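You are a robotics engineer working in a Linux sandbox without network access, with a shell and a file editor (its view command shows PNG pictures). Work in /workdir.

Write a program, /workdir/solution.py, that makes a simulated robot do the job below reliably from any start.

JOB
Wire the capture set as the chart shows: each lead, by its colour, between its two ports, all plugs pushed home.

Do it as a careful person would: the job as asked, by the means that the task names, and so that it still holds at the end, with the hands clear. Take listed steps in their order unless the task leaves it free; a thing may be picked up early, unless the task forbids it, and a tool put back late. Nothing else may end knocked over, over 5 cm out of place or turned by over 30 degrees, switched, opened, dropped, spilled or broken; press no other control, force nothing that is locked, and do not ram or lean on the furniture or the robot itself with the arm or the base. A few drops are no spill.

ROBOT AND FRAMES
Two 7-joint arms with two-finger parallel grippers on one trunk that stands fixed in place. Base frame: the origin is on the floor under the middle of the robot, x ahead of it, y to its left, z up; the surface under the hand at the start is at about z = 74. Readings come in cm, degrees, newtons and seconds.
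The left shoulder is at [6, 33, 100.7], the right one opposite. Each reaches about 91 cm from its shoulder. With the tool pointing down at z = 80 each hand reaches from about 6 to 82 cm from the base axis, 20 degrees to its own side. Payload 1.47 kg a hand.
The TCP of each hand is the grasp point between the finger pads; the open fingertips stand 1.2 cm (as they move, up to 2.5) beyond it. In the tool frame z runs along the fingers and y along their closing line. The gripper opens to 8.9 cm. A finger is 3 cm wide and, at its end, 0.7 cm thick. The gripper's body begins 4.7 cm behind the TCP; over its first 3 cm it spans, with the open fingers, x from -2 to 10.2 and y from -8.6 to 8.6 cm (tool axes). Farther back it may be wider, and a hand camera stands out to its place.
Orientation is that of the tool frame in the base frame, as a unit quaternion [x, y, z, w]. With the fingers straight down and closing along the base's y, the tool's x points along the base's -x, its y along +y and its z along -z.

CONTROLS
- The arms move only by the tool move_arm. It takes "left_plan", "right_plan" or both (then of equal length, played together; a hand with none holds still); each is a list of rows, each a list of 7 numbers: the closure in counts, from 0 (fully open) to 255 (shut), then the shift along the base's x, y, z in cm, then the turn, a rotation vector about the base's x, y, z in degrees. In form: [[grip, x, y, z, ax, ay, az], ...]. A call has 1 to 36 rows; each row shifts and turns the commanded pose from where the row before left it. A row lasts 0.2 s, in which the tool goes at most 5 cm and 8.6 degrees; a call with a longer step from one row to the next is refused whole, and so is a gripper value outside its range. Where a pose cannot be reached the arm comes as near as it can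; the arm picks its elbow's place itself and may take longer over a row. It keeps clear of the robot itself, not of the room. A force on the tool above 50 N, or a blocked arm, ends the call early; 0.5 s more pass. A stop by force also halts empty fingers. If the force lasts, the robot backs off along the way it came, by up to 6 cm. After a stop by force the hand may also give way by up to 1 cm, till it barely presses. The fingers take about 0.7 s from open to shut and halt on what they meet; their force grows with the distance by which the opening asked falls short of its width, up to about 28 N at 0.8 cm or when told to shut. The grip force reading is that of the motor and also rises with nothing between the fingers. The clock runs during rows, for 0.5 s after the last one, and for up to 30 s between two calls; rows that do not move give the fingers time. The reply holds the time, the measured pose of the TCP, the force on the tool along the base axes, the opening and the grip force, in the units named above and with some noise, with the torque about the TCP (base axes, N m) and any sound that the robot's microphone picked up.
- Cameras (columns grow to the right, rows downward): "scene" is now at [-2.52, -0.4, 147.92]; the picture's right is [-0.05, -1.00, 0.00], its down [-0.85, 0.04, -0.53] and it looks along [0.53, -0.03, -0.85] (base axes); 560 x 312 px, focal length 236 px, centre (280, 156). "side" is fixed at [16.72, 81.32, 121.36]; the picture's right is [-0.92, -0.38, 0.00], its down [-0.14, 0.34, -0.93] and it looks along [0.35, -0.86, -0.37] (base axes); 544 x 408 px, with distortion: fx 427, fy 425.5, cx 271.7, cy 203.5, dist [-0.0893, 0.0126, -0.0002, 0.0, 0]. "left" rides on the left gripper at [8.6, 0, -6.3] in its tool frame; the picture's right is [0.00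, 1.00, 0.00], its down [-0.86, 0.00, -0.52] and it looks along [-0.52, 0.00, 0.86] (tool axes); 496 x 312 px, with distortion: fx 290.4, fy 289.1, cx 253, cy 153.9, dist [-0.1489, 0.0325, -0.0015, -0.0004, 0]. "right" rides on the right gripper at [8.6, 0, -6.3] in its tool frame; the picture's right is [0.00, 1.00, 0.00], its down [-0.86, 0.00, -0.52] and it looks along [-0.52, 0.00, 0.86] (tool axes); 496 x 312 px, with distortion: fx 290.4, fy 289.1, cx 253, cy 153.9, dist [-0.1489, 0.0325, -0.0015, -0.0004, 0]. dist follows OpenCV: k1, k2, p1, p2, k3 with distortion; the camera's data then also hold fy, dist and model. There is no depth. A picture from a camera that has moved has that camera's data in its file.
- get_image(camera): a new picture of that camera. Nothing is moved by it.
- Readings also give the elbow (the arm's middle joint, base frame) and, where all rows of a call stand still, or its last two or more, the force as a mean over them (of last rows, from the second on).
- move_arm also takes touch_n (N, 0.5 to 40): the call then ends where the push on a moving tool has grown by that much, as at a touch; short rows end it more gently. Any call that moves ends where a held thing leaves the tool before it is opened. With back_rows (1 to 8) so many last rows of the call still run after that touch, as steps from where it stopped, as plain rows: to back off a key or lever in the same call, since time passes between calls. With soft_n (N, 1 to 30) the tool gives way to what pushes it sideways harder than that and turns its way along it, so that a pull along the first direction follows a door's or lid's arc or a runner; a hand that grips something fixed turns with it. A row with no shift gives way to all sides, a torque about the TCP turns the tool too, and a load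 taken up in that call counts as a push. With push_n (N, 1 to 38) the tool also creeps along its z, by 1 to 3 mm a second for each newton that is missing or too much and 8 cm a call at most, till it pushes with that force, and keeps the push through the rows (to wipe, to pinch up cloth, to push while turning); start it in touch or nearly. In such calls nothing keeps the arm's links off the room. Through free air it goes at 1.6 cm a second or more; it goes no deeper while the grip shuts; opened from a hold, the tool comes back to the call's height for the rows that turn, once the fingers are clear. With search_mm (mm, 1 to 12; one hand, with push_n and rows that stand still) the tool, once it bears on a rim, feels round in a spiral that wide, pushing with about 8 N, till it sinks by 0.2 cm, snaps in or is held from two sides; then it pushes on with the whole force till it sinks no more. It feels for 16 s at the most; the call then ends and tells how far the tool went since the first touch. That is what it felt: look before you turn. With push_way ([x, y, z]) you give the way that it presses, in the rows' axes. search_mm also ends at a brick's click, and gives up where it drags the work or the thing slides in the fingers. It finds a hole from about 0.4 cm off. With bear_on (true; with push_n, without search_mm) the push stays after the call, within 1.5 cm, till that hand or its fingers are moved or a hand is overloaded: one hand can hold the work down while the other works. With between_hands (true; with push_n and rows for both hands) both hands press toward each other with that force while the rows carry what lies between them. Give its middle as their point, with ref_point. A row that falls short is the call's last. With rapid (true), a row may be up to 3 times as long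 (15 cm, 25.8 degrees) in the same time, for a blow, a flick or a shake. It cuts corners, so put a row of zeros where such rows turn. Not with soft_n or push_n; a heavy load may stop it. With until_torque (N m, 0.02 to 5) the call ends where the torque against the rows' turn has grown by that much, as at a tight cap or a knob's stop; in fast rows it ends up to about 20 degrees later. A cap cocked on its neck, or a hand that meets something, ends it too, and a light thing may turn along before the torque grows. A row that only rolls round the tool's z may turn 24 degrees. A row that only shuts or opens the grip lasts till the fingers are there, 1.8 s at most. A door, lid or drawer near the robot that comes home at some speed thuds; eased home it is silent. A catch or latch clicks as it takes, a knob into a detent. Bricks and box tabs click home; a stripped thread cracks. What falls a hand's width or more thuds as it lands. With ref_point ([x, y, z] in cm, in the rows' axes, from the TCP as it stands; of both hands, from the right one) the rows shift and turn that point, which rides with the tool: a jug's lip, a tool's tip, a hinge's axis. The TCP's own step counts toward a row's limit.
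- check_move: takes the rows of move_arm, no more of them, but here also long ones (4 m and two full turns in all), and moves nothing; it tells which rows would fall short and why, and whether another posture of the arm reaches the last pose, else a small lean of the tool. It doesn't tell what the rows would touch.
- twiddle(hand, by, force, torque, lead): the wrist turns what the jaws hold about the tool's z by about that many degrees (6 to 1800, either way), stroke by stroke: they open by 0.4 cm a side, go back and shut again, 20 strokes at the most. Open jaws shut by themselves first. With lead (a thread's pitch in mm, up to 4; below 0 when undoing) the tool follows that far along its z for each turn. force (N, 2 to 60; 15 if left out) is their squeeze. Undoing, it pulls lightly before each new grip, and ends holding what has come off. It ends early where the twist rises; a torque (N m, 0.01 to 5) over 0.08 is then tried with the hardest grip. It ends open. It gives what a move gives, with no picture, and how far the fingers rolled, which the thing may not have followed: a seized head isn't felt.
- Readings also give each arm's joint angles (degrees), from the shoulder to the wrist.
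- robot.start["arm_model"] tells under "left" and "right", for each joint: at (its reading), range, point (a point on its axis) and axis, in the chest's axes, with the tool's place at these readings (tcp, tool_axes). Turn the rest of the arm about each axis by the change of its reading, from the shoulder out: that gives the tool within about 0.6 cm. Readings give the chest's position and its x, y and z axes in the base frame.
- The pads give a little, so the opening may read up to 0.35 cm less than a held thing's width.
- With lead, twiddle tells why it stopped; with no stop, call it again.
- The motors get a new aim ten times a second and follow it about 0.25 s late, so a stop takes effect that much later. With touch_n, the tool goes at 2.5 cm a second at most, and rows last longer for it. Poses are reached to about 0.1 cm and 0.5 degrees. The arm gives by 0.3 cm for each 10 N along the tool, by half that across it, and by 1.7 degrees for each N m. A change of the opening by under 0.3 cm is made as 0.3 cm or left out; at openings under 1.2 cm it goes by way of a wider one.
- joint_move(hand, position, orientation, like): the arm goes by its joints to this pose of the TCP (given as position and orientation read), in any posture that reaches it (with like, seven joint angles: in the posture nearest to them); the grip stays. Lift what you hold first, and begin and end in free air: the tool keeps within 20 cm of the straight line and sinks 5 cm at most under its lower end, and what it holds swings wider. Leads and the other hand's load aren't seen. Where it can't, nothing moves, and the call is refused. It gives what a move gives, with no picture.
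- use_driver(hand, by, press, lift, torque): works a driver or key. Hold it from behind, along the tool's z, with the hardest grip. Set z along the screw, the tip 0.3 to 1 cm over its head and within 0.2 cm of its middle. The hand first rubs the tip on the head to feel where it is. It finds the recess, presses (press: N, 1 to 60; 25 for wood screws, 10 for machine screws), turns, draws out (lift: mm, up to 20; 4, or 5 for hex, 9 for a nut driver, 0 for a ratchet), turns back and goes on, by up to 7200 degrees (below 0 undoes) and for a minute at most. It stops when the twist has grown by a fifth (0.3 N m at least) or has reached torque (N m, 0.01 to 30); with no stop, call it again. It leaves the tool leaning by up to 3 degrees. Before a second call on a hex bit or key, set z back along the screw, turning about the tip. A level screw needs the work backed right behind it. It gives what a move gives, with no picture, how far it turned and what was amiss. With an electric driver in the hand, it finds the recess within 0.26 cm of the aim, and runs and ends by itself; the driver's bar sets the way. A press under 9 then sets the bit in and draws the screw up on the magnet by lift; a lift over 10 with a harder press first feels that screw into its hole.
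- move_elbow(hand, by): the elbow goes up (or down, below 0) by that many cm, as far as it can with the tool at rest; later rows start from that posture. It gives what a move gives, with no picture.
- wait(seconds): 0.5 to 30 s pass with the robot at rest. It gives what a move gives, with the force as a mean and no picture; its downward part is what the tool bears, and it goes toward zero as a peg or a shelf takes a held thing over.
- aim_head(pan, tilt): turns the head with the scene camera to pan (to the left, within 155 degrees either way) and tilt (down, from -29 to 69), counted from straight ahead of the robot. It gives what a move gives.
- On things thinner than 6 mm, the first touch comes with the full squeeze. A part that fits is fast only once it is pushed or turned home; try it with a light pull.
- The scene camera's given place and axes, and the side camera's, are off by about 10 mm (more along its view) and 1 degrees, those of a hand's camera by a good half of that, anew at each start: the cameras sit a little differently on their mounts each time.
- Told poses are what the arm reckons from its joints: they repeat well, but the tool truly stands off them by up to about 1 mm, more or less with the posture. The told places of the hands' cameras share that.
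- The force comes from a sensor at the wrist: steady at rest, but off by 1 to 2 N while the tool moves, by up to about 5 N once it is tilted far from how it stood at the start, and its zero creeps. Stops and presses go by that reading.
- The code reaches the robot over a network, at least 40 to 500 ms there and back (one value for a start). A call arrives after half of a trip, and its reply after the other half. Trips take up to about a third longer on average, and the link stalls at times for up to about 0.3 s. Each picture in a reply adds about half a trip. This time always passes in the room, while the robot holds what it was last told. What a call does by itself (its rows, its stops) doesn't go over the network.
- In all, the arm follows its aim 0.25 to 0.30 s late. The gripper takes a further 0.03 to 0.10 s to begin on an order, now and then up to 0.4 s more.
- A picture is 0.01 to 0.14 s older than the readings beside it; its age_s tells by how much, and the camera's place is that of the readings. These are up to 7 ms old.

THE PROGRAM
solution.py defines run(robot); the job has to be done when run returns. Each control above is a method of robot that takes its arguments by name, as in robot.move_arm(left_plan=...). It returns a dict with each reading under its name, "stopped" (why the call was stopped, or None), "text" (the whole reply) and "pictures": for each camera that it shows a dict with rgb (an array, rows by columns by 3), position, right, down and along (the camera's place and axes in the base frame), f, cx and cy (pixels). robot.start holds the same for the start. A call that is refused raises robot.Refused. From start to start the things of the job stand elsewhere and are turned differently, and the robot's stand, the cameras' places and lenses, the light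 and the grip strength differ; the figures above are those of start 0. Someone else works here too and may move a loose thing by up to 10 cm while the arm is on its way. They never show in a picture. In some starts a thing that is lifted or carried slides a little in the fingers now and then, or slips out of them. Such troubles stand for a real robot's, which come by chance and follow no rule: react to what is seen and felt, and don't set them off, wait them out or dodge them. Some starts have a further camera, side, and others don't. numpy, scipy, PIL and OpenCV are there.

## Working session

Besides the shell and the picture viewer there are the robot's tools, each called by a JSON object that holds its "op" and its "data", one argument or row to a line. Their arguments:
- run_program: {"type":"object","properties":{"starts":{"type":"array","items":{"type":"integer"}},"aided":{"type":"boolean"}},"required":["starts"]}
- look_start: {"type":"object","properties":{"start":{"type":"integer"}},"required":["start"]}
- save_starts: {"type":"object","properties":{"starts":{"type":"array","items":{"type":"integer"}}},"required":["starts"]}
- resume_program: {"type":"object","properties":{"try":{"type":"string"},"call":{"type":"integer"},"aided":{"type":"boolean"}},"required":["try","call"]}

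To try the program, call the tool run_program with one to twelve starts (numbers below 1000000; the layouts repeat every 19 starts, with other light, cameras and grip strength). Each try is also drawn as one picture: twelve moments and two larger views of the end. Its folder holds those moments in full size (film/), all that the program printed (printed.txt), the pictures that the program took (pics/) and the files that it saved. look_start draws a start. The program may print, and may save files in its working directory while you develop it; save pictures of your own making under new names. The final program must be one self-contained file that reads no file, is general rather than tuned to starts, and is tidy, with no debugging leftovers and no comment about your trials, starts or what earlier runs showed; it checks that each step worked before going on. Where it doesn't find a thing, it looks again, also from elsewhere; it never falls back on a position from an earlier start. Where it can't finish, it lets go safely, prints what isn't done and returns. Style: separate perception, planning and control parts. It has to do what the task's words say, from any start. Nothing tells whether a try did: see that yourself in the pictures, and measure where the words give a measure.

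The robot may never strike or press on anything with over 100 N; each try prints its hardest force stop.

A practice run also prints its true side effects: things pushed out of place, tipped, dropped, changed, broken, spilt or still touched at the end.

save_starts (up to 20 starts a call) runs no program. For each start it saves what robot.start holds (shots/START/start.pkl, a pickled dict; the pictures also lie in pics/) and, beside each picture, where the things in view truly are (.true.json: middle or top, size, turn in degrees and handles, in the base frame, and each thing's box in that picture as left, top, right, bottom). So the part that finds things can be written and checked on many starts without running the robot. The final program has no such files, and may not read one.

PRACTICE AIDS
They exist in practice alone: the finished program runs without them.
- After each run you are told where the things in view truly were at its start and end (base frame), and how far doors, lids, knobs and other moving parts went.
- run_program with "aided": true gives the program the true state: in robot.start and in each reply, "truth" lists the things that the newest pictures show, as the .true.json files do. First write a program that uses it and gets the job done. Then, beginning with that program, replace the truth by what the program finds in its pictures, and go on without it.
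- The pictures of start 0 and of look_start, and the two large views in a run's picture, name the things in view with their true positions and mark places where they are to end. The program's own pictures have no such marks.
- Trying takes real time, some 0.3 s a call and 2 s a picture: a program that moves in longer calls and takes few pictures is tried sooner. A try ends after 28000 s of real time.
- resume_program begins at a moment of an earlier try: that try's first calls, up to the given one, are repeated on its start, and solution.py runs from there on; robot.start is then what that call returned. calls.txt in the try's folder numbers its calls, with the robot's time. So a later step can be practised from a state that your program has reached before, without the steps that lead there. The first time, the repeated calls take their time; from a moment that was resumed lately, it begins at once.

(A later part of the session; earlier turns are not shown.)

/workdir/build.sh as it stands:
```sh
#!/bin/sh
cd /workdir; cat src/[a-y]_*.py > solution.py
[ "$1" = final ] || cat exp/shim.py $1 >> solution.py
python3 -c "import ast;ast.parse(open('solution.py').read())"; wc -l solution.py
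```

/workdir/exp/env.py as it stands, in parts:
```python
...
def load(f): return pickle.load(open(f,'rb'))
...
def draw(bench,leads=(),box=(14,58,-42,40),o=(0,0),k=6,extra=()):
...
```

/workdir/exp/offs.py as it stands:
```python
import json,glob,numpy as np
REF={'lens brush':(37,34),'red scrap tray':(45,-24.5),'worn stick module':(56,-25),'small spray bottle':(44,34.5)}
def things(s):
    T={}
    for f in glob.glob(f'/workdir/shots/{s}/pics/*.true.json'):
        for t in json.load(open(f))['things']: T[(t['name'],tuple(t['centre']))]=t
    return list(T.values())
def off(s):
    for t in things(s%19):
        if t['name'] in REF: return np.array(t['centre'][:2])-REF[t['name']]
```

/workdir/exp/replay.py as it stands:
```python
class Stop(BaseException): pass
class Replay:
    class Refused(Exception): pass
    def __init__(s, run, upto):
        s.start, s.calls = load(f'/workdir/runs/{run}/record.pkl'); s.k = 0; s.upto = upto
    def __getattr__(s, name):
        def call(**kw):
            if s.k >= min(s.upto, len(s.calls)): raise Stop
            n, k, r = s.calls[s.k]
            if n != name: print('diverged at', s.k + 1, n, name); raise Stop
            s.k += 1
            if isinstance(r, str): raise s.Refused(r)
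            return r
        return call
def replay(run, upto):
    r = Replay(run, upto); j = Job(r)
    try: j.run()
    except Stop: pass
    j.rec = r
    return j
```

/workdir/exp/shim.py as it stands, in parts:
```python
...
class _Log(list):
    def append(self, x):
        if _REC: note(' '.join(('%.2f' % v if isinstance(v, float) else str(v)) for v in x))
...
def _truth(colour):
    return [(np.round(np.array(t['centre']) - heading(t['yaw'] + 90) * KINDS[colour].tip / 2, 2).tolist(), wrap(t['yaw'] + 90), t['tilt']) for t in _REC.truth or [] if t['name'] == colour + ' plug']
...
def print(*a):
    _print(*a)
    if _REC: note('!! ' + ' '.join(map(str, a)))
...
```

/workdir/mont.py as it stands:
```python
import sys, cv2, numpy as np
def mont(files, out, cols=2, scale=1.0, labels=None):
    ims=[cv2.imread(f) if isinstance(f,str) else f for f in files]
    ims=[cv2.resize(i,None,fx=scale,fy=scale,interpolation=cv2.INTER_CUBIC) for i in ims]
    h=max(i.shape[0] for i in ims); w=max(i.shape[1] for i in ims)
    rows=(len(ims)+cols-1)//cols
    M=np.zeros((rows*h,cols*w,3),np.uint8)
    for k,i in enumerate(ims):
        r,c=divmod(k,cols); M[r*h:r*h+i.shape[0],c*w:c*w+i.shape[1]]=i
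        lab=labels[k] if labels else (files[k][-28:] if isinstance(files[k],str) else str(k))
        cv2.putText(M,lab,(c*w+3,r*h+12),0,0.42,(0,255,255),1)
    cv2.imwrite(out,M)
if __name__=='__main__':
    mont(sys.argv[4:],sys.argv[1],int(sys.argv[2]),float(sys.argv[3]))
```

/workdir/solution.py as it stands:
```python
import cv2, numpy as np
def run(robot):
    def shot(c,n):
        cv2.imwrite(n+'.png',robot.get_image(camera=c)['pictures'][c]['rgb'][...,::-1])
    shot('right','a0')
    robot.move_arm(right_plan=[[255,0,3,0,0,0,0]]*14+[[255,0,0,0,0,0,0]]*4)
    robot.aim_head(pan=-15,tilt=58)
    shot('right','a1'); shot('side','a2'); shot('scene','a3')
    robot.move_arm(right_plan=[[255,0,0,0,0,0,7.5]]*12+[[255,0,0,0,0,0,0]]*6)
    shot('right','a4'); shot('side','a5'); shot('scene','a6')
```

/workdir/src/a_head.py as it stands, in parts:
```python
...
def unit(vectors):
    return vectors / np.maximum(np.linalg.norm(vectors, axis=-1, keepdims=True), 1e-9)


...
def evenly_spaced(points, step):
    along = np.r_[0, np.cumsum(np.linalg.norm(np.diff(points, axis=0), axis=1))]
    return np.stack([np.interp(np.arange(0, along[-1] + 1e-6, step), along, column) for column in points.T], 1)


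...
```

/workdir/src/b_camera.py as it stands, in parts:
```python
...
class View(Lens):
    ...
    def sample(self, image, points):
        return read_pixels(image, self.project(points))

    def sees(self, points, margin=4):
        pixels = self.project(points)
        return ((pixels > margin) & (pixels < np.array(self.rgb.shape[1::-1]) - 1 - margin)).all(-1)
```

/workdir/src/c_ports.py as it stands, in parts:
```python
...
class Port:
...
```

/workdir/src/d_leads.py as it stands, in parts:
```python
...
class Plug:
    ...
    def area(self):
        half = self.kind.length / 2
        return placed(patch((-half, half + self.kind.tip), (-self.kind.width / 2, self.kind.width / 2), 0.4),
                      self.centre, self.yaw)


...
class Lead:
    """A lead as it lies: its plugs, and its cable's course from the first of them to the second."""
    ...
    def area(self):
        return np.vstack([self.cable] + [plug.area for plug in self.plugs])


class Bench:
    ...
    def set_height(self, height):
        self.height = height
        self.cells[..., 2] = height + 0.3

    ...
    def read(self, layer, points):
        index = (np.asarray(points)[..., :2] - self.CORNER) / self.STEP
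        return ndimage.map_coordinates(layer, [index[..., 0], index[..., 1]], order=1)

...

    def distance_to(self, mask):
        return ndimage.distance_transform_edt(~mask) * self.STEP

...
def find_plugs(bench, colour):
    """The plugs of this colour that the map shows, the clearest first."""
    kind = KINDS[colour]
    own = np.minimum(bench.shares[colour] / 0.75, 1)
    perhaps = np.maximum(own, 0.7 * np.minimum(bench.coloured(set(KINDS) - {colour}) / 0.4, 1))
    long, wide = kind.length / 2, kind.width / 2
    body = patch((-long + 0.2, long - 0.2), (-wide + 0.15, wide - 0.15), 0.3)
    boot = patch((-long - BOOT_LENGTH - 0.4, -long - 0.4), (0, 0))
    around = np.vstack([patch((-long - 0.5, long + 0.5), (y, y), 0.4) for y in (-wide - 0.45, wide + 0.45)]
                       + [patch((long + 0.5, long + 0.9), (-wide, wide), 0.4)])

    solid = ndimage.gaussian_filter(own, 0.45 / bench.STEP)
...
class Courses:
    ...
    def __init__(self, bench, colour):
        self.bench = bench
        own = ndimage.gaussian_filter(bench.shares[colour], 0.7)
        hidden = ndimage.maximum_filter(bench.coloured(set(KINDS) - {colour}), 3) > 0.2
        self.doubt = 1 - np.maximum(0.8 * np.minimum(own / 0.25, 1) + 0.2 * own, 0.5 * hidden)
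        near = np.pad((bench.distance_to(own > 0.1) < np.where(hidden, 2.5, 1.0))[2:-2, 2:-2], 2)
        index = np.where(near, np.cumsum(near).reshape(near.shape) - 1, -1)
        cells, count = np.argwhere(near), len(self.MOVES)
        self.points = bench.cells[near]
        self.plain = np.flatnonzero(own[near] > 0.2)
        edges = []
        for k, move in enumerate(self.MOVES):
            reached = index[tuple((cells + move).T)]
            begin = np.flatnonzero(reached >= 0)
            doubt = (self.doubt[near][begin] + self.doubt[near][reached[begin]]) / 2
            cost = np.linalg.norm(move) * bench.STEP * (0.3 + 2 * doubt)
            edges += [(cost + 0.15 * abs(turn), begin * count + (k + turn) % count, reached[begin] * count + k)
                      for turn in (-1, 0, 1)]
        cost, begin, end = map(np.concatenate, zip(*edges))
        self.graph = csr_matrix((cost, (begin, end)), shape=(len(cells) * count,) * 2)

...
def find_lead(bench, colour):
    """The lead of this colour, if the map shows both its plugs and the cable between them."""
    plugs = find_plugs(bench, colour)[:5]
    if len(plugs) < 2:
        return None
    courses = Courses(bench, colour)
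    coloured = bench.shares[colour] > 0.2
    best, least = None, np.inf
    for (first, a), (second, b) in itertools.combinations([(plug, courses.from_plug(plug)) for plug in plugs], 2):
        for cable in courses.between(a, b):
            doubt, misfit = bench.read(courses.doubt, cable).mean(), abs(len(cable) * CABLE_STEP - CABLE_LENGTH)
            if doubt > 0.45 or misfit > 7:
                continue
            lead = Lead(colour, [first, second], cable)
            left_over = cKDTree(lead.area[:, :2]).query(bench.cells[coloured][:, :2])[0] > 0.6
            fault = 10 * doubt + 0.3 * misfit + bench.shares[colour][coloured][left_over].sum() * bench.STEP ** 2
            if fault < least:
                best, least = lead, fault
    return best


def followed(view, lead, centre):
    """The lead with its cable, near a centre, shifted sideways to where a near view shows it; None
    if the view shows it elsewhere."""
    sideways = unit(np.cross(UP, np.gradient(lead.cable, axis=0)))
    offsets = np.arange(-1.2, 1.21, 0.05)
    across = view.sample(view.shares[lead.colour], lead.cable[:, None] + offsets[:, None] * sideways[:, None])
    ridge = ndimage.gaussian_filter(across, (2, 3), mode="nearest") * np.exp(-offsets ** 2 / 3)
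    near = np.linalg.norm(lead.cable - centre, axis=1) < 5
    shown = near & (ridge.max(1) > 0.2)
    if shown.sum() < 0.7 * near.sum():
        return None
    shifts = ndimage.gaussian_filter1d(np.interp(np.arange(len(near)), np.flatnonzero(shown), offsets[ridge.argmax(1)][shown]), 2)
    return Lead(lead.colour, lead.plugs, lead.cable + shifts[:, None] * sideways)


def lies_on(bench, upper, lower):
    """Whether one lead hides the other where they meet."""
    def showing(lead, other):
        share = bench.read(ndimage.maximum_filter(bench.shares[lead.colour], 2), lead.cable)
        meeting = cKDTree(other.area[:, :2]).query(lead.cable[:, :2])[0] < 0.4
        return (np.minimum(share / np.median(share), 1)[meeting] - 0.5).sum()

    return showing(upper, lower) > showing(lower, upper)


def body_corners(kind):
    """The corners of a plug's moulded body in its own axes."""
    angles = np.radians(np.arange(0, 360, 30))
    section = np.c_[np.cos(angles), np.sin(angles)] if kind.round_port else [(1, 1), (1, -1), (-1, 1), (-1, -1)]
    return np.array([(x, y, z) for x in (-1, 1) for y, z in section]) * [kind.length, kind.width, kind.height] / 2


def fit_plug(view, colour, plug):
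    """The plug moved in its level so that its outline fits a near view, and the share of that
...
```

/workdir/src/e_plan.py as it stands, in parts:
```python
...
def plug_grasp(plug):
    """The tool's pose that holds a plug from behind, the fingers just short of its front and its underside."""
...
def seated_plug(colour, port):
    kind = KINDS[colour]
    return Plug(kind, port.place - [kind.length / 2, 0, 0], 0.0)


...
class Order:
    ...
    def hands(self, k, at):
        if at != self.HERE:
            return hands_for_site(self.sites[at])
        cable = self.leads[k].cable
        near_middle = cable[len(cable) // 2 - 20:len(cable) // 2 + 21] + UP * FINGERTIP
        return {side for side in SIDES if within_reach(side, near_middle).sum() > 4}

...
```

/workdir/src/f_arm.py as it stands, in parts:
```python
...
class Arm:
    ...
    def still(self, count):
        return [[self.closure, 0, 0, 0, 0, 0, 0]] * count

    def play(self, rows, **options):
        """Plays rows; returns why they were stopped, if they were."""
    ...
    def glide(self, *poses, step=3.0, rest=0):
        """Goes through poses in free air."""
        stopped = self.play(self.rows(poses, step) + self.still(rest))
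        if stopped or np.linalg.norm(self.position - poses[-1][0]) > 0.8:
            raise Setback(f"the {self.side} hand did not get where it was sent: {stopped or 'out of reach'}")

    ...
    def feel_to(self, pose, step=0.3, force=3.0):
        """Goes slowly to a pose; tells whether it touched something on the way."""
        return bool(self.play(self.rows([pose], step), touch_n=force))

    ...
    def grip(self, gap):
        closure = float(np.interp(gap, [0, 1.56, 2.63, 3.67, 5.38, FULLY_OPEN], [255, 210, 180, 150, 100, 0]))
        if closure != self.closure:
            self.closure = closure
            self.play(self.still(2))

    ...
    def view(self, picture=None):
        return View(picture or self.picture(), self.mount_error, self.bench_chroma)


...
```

View /workdir/v/a.png

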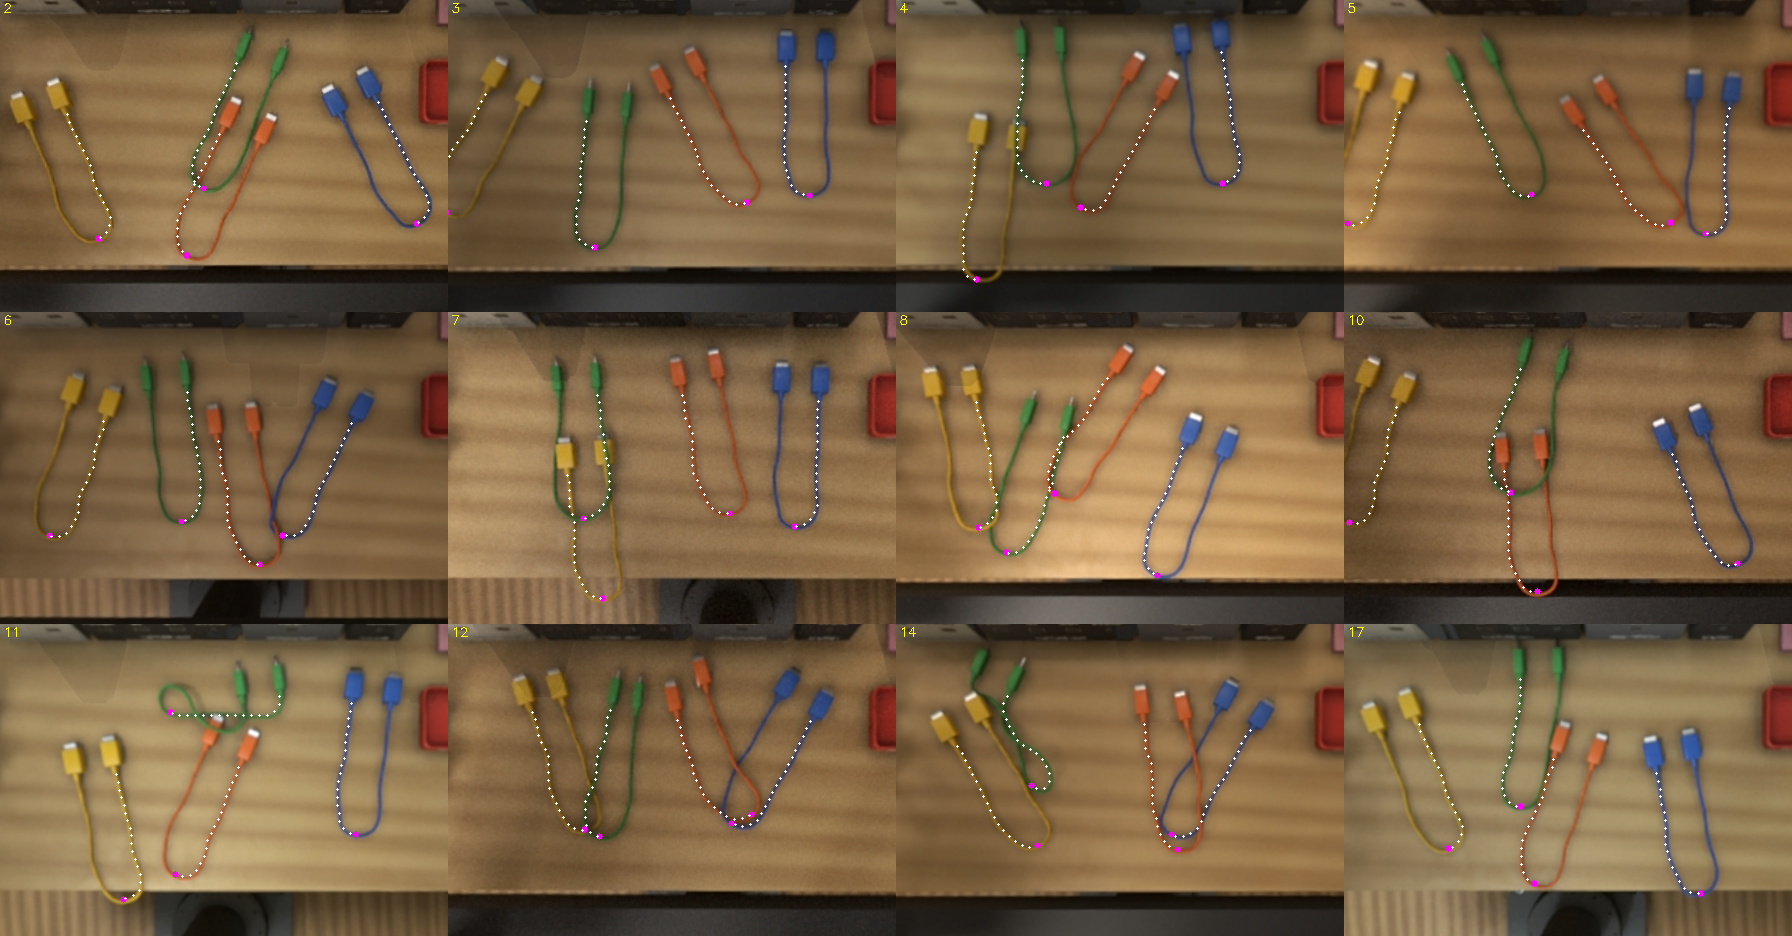

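```bash
cd /workdir && cat > /tmp/s.py <<'E'
exec(open('/workdir/exp/env.py').read()); exec(open('/workdir/exp/replay.py').read())
j=replay('010_start1',50)
pickle.dump(dict(m=[(a.mount_error,a.bench_chroma) for a in j.hands.arms],face=j.face,h=j.bench.height,row=[(p.place,p.is_round) for p in j.row]),open('exp/state.pkl','wb'))
print([a.mount_error for a in j.hands.arms])
j=replay('010_start1',110)
pickle.dump(dict(m=[(a.mount_error,a.bench_chroma) for a in j.hands.arms],face=j.face,h=j.bench.height,row=[(p.place,p.is_round) for p in j.row]),open('exp/state.pkl','wb'))
print([a.mount_error for a in j.hands.arms])
E
python3 /tmp/s.py
cat > exp/base.py <<'E'
def restore(robot, run):
    st, calls = pickle.load(open(f'/workdir/runs/{run}/record.pkl', 'rb'))
    robot.start = {**st, **robot.start}
    job = Job(robot); s = pickle.load(open('/workdir/exp/state.pkl', 'rb'))
    for a, (m, c) in zip(job.hands.arms, s['m']): a.mount_error, a.bench_chroma = m, c
    job.face = s['face']; job.bench.set_height(s['h']); job.row = [Port(*p) for p in s['row']]
    return job
E
cat > exp/e1.py <<'E'
def _run(robot):
    job = restore(robot, '010_start1'); arm = job.hands.arms[1]; job.hands.arms[0].parked = True
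    arm.closure = 170; arm.play(arm.still(1))
    for colour, port in (('blue', job.row[3]), ('orange', job.row[2])):
        seated = seated_plug(colour, port); home, rot = plug_grasp(seated)
        arm.grip(seated.kind.width + 0.8)
        arm.glide((home + [-1, 0, HOVER], rot), rest=1)
        f, amiss = fit_plug(arm.view(), colour, seated); print(colour, f.centre - seated.centre, _truth(colour))
        p, _ = plug_grasp(f); p = p + UP * 0.1
        arm.glide((p + UP * 2, rot), step=2); print(arm.feel_to((p, rot), step=.5, force=4))
        arm.grip(0); print('gap', arm.gap, arm.position - home)
        t = arm.reading['clock']
        arm.play(arm.still(3), push_n=25, push_way=[1, 0, 0], search_mm=2)
        print(arm.position - home, arm.reading.get('heard'), arm.reading['stopped'][-90:], arm.reading['clock'] - t, arm.reading['right_contact_force'])
        arm.grip(seated.kind.width + 0.8)
        arm.glide((arm.position + [-0.5, 0, 3], rot), step=1.5)
        arm.glide((home + [-1, 0, HOVER], rot), rest=1)
        f, amiss = fit_plug(arm.view(), colour, seated); print(colour, f.centre - seated.centre, _truth(colour))
E
./build.sh "exp/base.py exp/e1.py"
```

```text
[array([ 0.07304494, -0.32231923,  0.1621844 , -0.47529494, -0.19447229,
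        0.05693523]), None]
[array([ 0.07304494, -0.32231923,  0.1621844 , -0.47529494, -0.19447229,
        0.05693523]), array([-0.536403  , -0.01746731,  0.31365167, -0.0499968 , -0.07323233,
        0.27304004])]
1477 solution.py
```

{"op": "resume_program", "data": {
  "try": "010_start1",
  "call": 197,
  "aided": true
}}

```text
start 1: the program ran to its end; ended at 410 s after 23 calls; force stops 0; side effects: none; picture: runs/013_start1/film.png
truly, at the start (base frame, cm): orange lead middle [34.4, -4.0, 74.3]; orange plug middle [44.0, 2.4, 74.5], turned -69.0 degrees; orange plug middle [45.7, -2.1, 74.5], turned -69.0 degrees; blue lead middle [34.0, -16.3, 74.3]; blue plug middle [43.0, -9.0, 74.6], turned -63.0 degrees; blue plug middle [45.2, -13.3, 74.6], turned -63.0 degrees; yellow lead middle [35.5, 29.7, 74.3]; yellow plug middle [46.8, 27.3, 74.6], turned -114.0 degrees; yellow plug middle [44.8, 22.9, 74.6], turned -114.0 degrees; green lead middle [35.5, 7.8, 74.3]; green plug middle [46.0, 13.0, 74.6], turned -75.0 degrees; green plug middle [47.2, 8.4, 74.6], turned -75.0 degrees; red scrap tray middle [45.0, -24.5, 75.0], turned -90.0 degrees; lens brush middle [37.0, 34.0, 78.4], turned -90.0 degrees; worn stick module middle [56.0, -25.0, 76.0], turned -90.0 degrees; small spray bottle middle [44.0, 34.5, 79.3], turned -90.0 degrees
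truly, at the end (base frame, cm): orange lead middle [42.9, 23.0, 75.9]; orange plug middle [53.9, 28.4, 77.2], turned -89.0 degrees; orange plug middle [53.9, 17.5, 77.3], turned -90.0 degrees; blue lead middle [42.9, 18.4, 76.0]; blue plug middle [53.9, 23.6, 77.3], turned -89.0 degrees; blue plug middle [53.9, 13.4, 77.3], turned -90.0 degrees; yellow lead middle [35.5, 29.7, 74.3]; yellow plug middle [46.8, 27.3, 74.6], turned -114.0 degrees; yellow plug middle [44.8, 22.9, 74.6], turned -114.0 degrees; green lead middle [31.6, -40.9, 74.3]; green plug middle [26.4, -29.6, 74.6], turned 1.0 degrees; green plug middle [36.0, -29.5, 74.6], turned 3.0 degrees; small spray bottle middle [44.0, 34.5, 79.3], turned -90.0 degrees; lens brush middle [37.0, 34.0, 78.4], turned -90.0 degrees; caddy middle [59.5, 47.2, 75.4], turned -90.0 degrees; wiring chart middle [84.6, 14.7, 92.8], turned -100.0 degrees
blue [-0.24 -0.01  0.  ] [([53.45, 23.6, 77.3], 0.0, 87), ([53.25, 13.3, 77.3], 0.0, 87)]
False
gap 2.11 [-0.27 -0.    0.11]
[0.05 0.12 0.22] snap ank and bears again, or is held from two sides; the commanded pose is now the measured one 11.100000000000023 [-1.3, -0.6, 0.4]
blue [-0.04 -0.01  0.  ] [([53.45, 23.6, 77.3], 0.0, 87), ([53.45, 13.4, 77.3], 0.0, 86)]
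orange [-0.26 -0.02  0.  ] [([53.45, 28.39, 77.3], 1.0, 88), ([53.25, 17.5, 77.3], 0.0, 87)]
False
gap 1.73 [-0.25 -0.    0.09]
[0.17 0.12 0.31] snap ank and bears again, or is held from two sides; the commanded pose is now the measured one 11.300000000000011 [-2.3, -1.0, 0.0]
orange [-0.11  0.01  0.  ] [([53.45, 28.39, 77.2], 1.0, 88), ([53.45, 17.5, 77.3], 0.0, 86)]
end 410.2 23
```

```bash
cd /workdir && python3 - <<'E'
import re
def sub(f,a,b,n=1):
    s=open(f).read(); assert s.count(a)>=1,(f,a); open(f,'w').write(s.replace(a,b) if n==0 else s.replace(a,b,n))
d='src/d_leads.py'
sub(d,'''    def distance_to(self, mask):''','''    def slender(self, colour):
        """The shares of a colour, without things of that colour that are broader than any plug."""
        depth = self.distance_to(ndimage.gaussian_filter(self.shares[colour], 1.5) < 0.3)
        broad = ndimage.binary_propagation(depth > 2.2, mask=depth > 0.6)
        return self.shares[colour] * (self.distance_to(broad) > 1.2)

    def distance_to(self, mask):''')
sub(d,"own = np.minimum(bench.shares[colour] / 0.75, 1)","own = np.minimum(bench.slender(colour) / 0.75, 1)")
sub(d,"own = ndimage.gaussian_filter(bench.shares[colour], 0.7)","own = ndimage.gaussian_filter(bench.slender(colour), 0.7)")
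sub(d,'''            left_over = cKDTree(lead.area[:, :2]).query(bench.cells[coloured][:, :2])[0] > 0.6
''','''            away = cKDTree(lead.area[:, :2]).query(bench.cells[coloured][:, :2])[0]
            left_over = (away > 0.6) & (away < 6)
''')
s=open(d).read()
i=s.index('def lies_on'); j=s.index('def body_corners')
s=s[:i]+'''def meeting_points(lead, other):
    """The points of a lead at which another one touches or crosses it."""
    return lead.area[cKDTree(other.area[:, :2]).query(lead.area[:, :2])[0] < 0.5]


def showing(view, lead, other):
    """How much of a lead's width a near view shows where it meets another: the upper one shows in full."""
    cable = evenly_spaced(lead.cable, 0.1)
    widths = (across(view, lead.colour, cable) > 0.3).sum(1)
    seen, neighbour = view.sees(cable), cKDTree(other.area[:, :2])
    meeting = seen & (neighbour.query(cable[:, :2])[0] < 1.0)
    share = widths[meeting].min() / max(np.median(widths[seen]), 1) if meeting.any() else 1.0
    plug_met = any(neighbour.query(plug.area[:, :2])[0].min() < 0.4 for plug in lead.plugs)
    return min(share, 0.5 if plug_met else 1.0)


'''+s[j:]
i=s.index('def followed'); j=s.index('def meeting_points')
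s=s[:i]+'''SIDEWAYS = np.arange(-1.2, 1.21, 0.05)


def normals(cable):
    return unit(np.cross(UP, np.gradient(cable, axis=0)))


def across(view, colour, cable):
    """The shares of a colour on a short line across a cable's course, at each of its points."""
    return view.sample(view.shares[colour], cable[:, None] + SIDEWAYS[:, None] * normals(cable)[:, None])


def followed(view, lead, centre):
    """The lead with its cable, near a centre, shifted sideways to where a near view shows it; None
    if the view shows it elsewhere."""
    ridge = ndimage.gaussian_filter(across(view, lead.colour, lead.cable), (2, 3), mode="nearest")
    ridge *= np.exp(-SIDEWAYS ** 2 / 3)
    near = np.linalg.norm(lead.cable - centre, axis=1) < 5
    shown = near & (ridge.max(1) > 0.2)
    if shown.sum() < 0.7 * near.sum():
        return None
    shifts = np.interp(np.arange(len(near)), np.flatnonzero(shown), SIDEWAYS[ridge.argmax(1)][shown])
    return Lead(lead.colour, lead.plugs, lead.cable + ndimage.gaussian_filter1d(shifts, 2)[:, None] * normals(lead.cable))


'''+s[j:]
s=s.replace('def normals(cable)','def crosswise(cable)').replace('normals(cable)[','crosswise(cable)[').replace('normals(lead.cable)','crosswise(lead.cable)')
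open(d,'w').write(s)
E
cat > /tmp/e2.py <<'E'
exec(open('/workdir/exp/env.py').read()); exec(open('/workdir/exp/replay.py').read())
ims=[]
for run,n,s in (('010_start1',50,1),('010_start8',55,8),('010_start11',50,11),('010_start8',75,8)):
    j=replay(run,n); t=time.time(); leads=[find_lead(j.bench,c) for c in KINDS]; print(time.time()-t,[l and len(l.cable)/4 for l in leads])
    b=j.bench
    for c in KINDS: b.shares[c]=b.slender(c)
    ims.append(draw(b,leads,o=off(s),box=(14,60,-46,62),k=7))
mont(ims,'v/a.png',2)
E
python3 /tmp/e2.py
```

```text
0.5919032096862793 [34.0, 34.25, 34.25, 35.0]Traceback (most recent call last):
  File "/tmp/e2.py", line 4, in <module>
    j=replay(run,n); t=time.time(); leads=[find_lead(j.bench,c) for c in KINDS]; print(time.time()-t,[l and len(l.cable)/4 for l in leads])
  File "<string>", line 17, in replay
  File "/workdir/src/g_job.py", line 266, in run
    self.step()
    ~~~~~~~~~^^
  File "/workdir/src/g_job.py", line 248, in step
    lead, site = order.best()[0]
                 ~~~~~~~~~~^^
  File "/workdir/src/e_plan.py", line 312, in best
    for price, k, to in self.steps(state):
                        ~~~~~~~~~~^^^^^^^
  File "/workdir/src/e_plan.py", line 293, in steps
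    lift += sum(self.hindrance(k, j) for j, place in loose if place == self.HERE)
            ~~~^^^^^^^^^^^^^^^^^^^^^^^^^^^^^^^^^^^^^^^^^^^^^^^^^^^^^^^^^^^^^^^^^^
  File "/workdir/src/e_plan.py", line 293, in <genexpr>
    lift += sum(self.hindrance(k, j) for j, place in loose if place == self.HERE)
                ~~~~~~~~~~~~~~^^^^^^
  File "/workdir/src/e_plan.py", line 271, in hindrance
    covered = self.apart(k, self.HERE, other, self.HERE) < 0.4 and lies_on(self.bench, neighbour, lead)
                                                                   ^^^^^^^
NameError: name 'lies_on' is not defined
```

View /workdir/v/a.png

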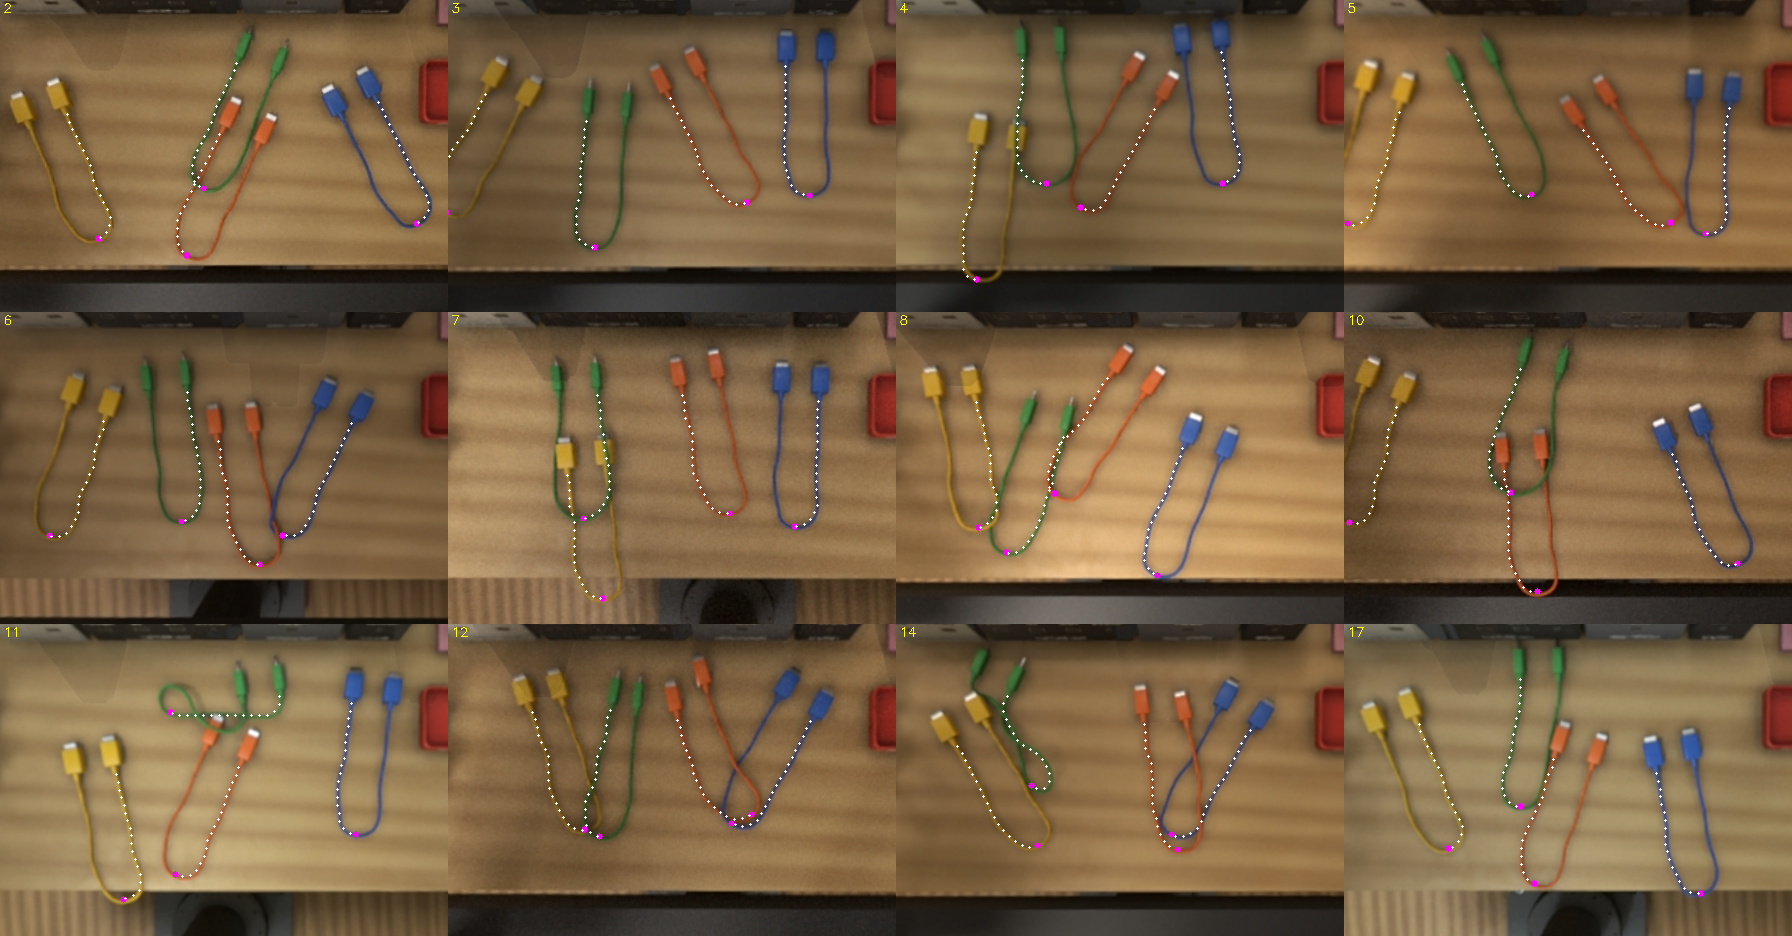

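```bash
cd /workdir && cat > /tmp/e2.py <<'E'
exec(open('/workdir/exp/env.py').read()); exec(open('/workdir/exp/replay.py').read())
def stop(s): raise Stop
Job.step=stop
ims=[]
for run,n,s in (('010_start1',50,1),('010_start8',55,8),('010_start11',50,11)):
    j=replay(run,n); t=time.time(); leads=[find_lead(j.bench,c) for c in KINDS]; print(time.time()-t,[l and len(l.cable)/4 for l in leads])
    b=j.bench
    ims.append(draw(b,leads,o=off(s),box=(14,60,-46,62),k=6))
    for c in KINDS: b.shares[c]=b.slender(c)
    ims.append(draw(b,leads,o=off(s),box=(14,60,-46,62),k=6))
mont(ims,'v/a.png',2)
E
python3 /tmp/e2.py
```

```text
0.6038875579833984 [34.0, 34.25, 34.25, 35.0]
0.5719413757324219 [34.5, 35.25, 35.0, 34.5]
0.6368563175201416 [34.0, 35.25, 34.5, 31.25]
```

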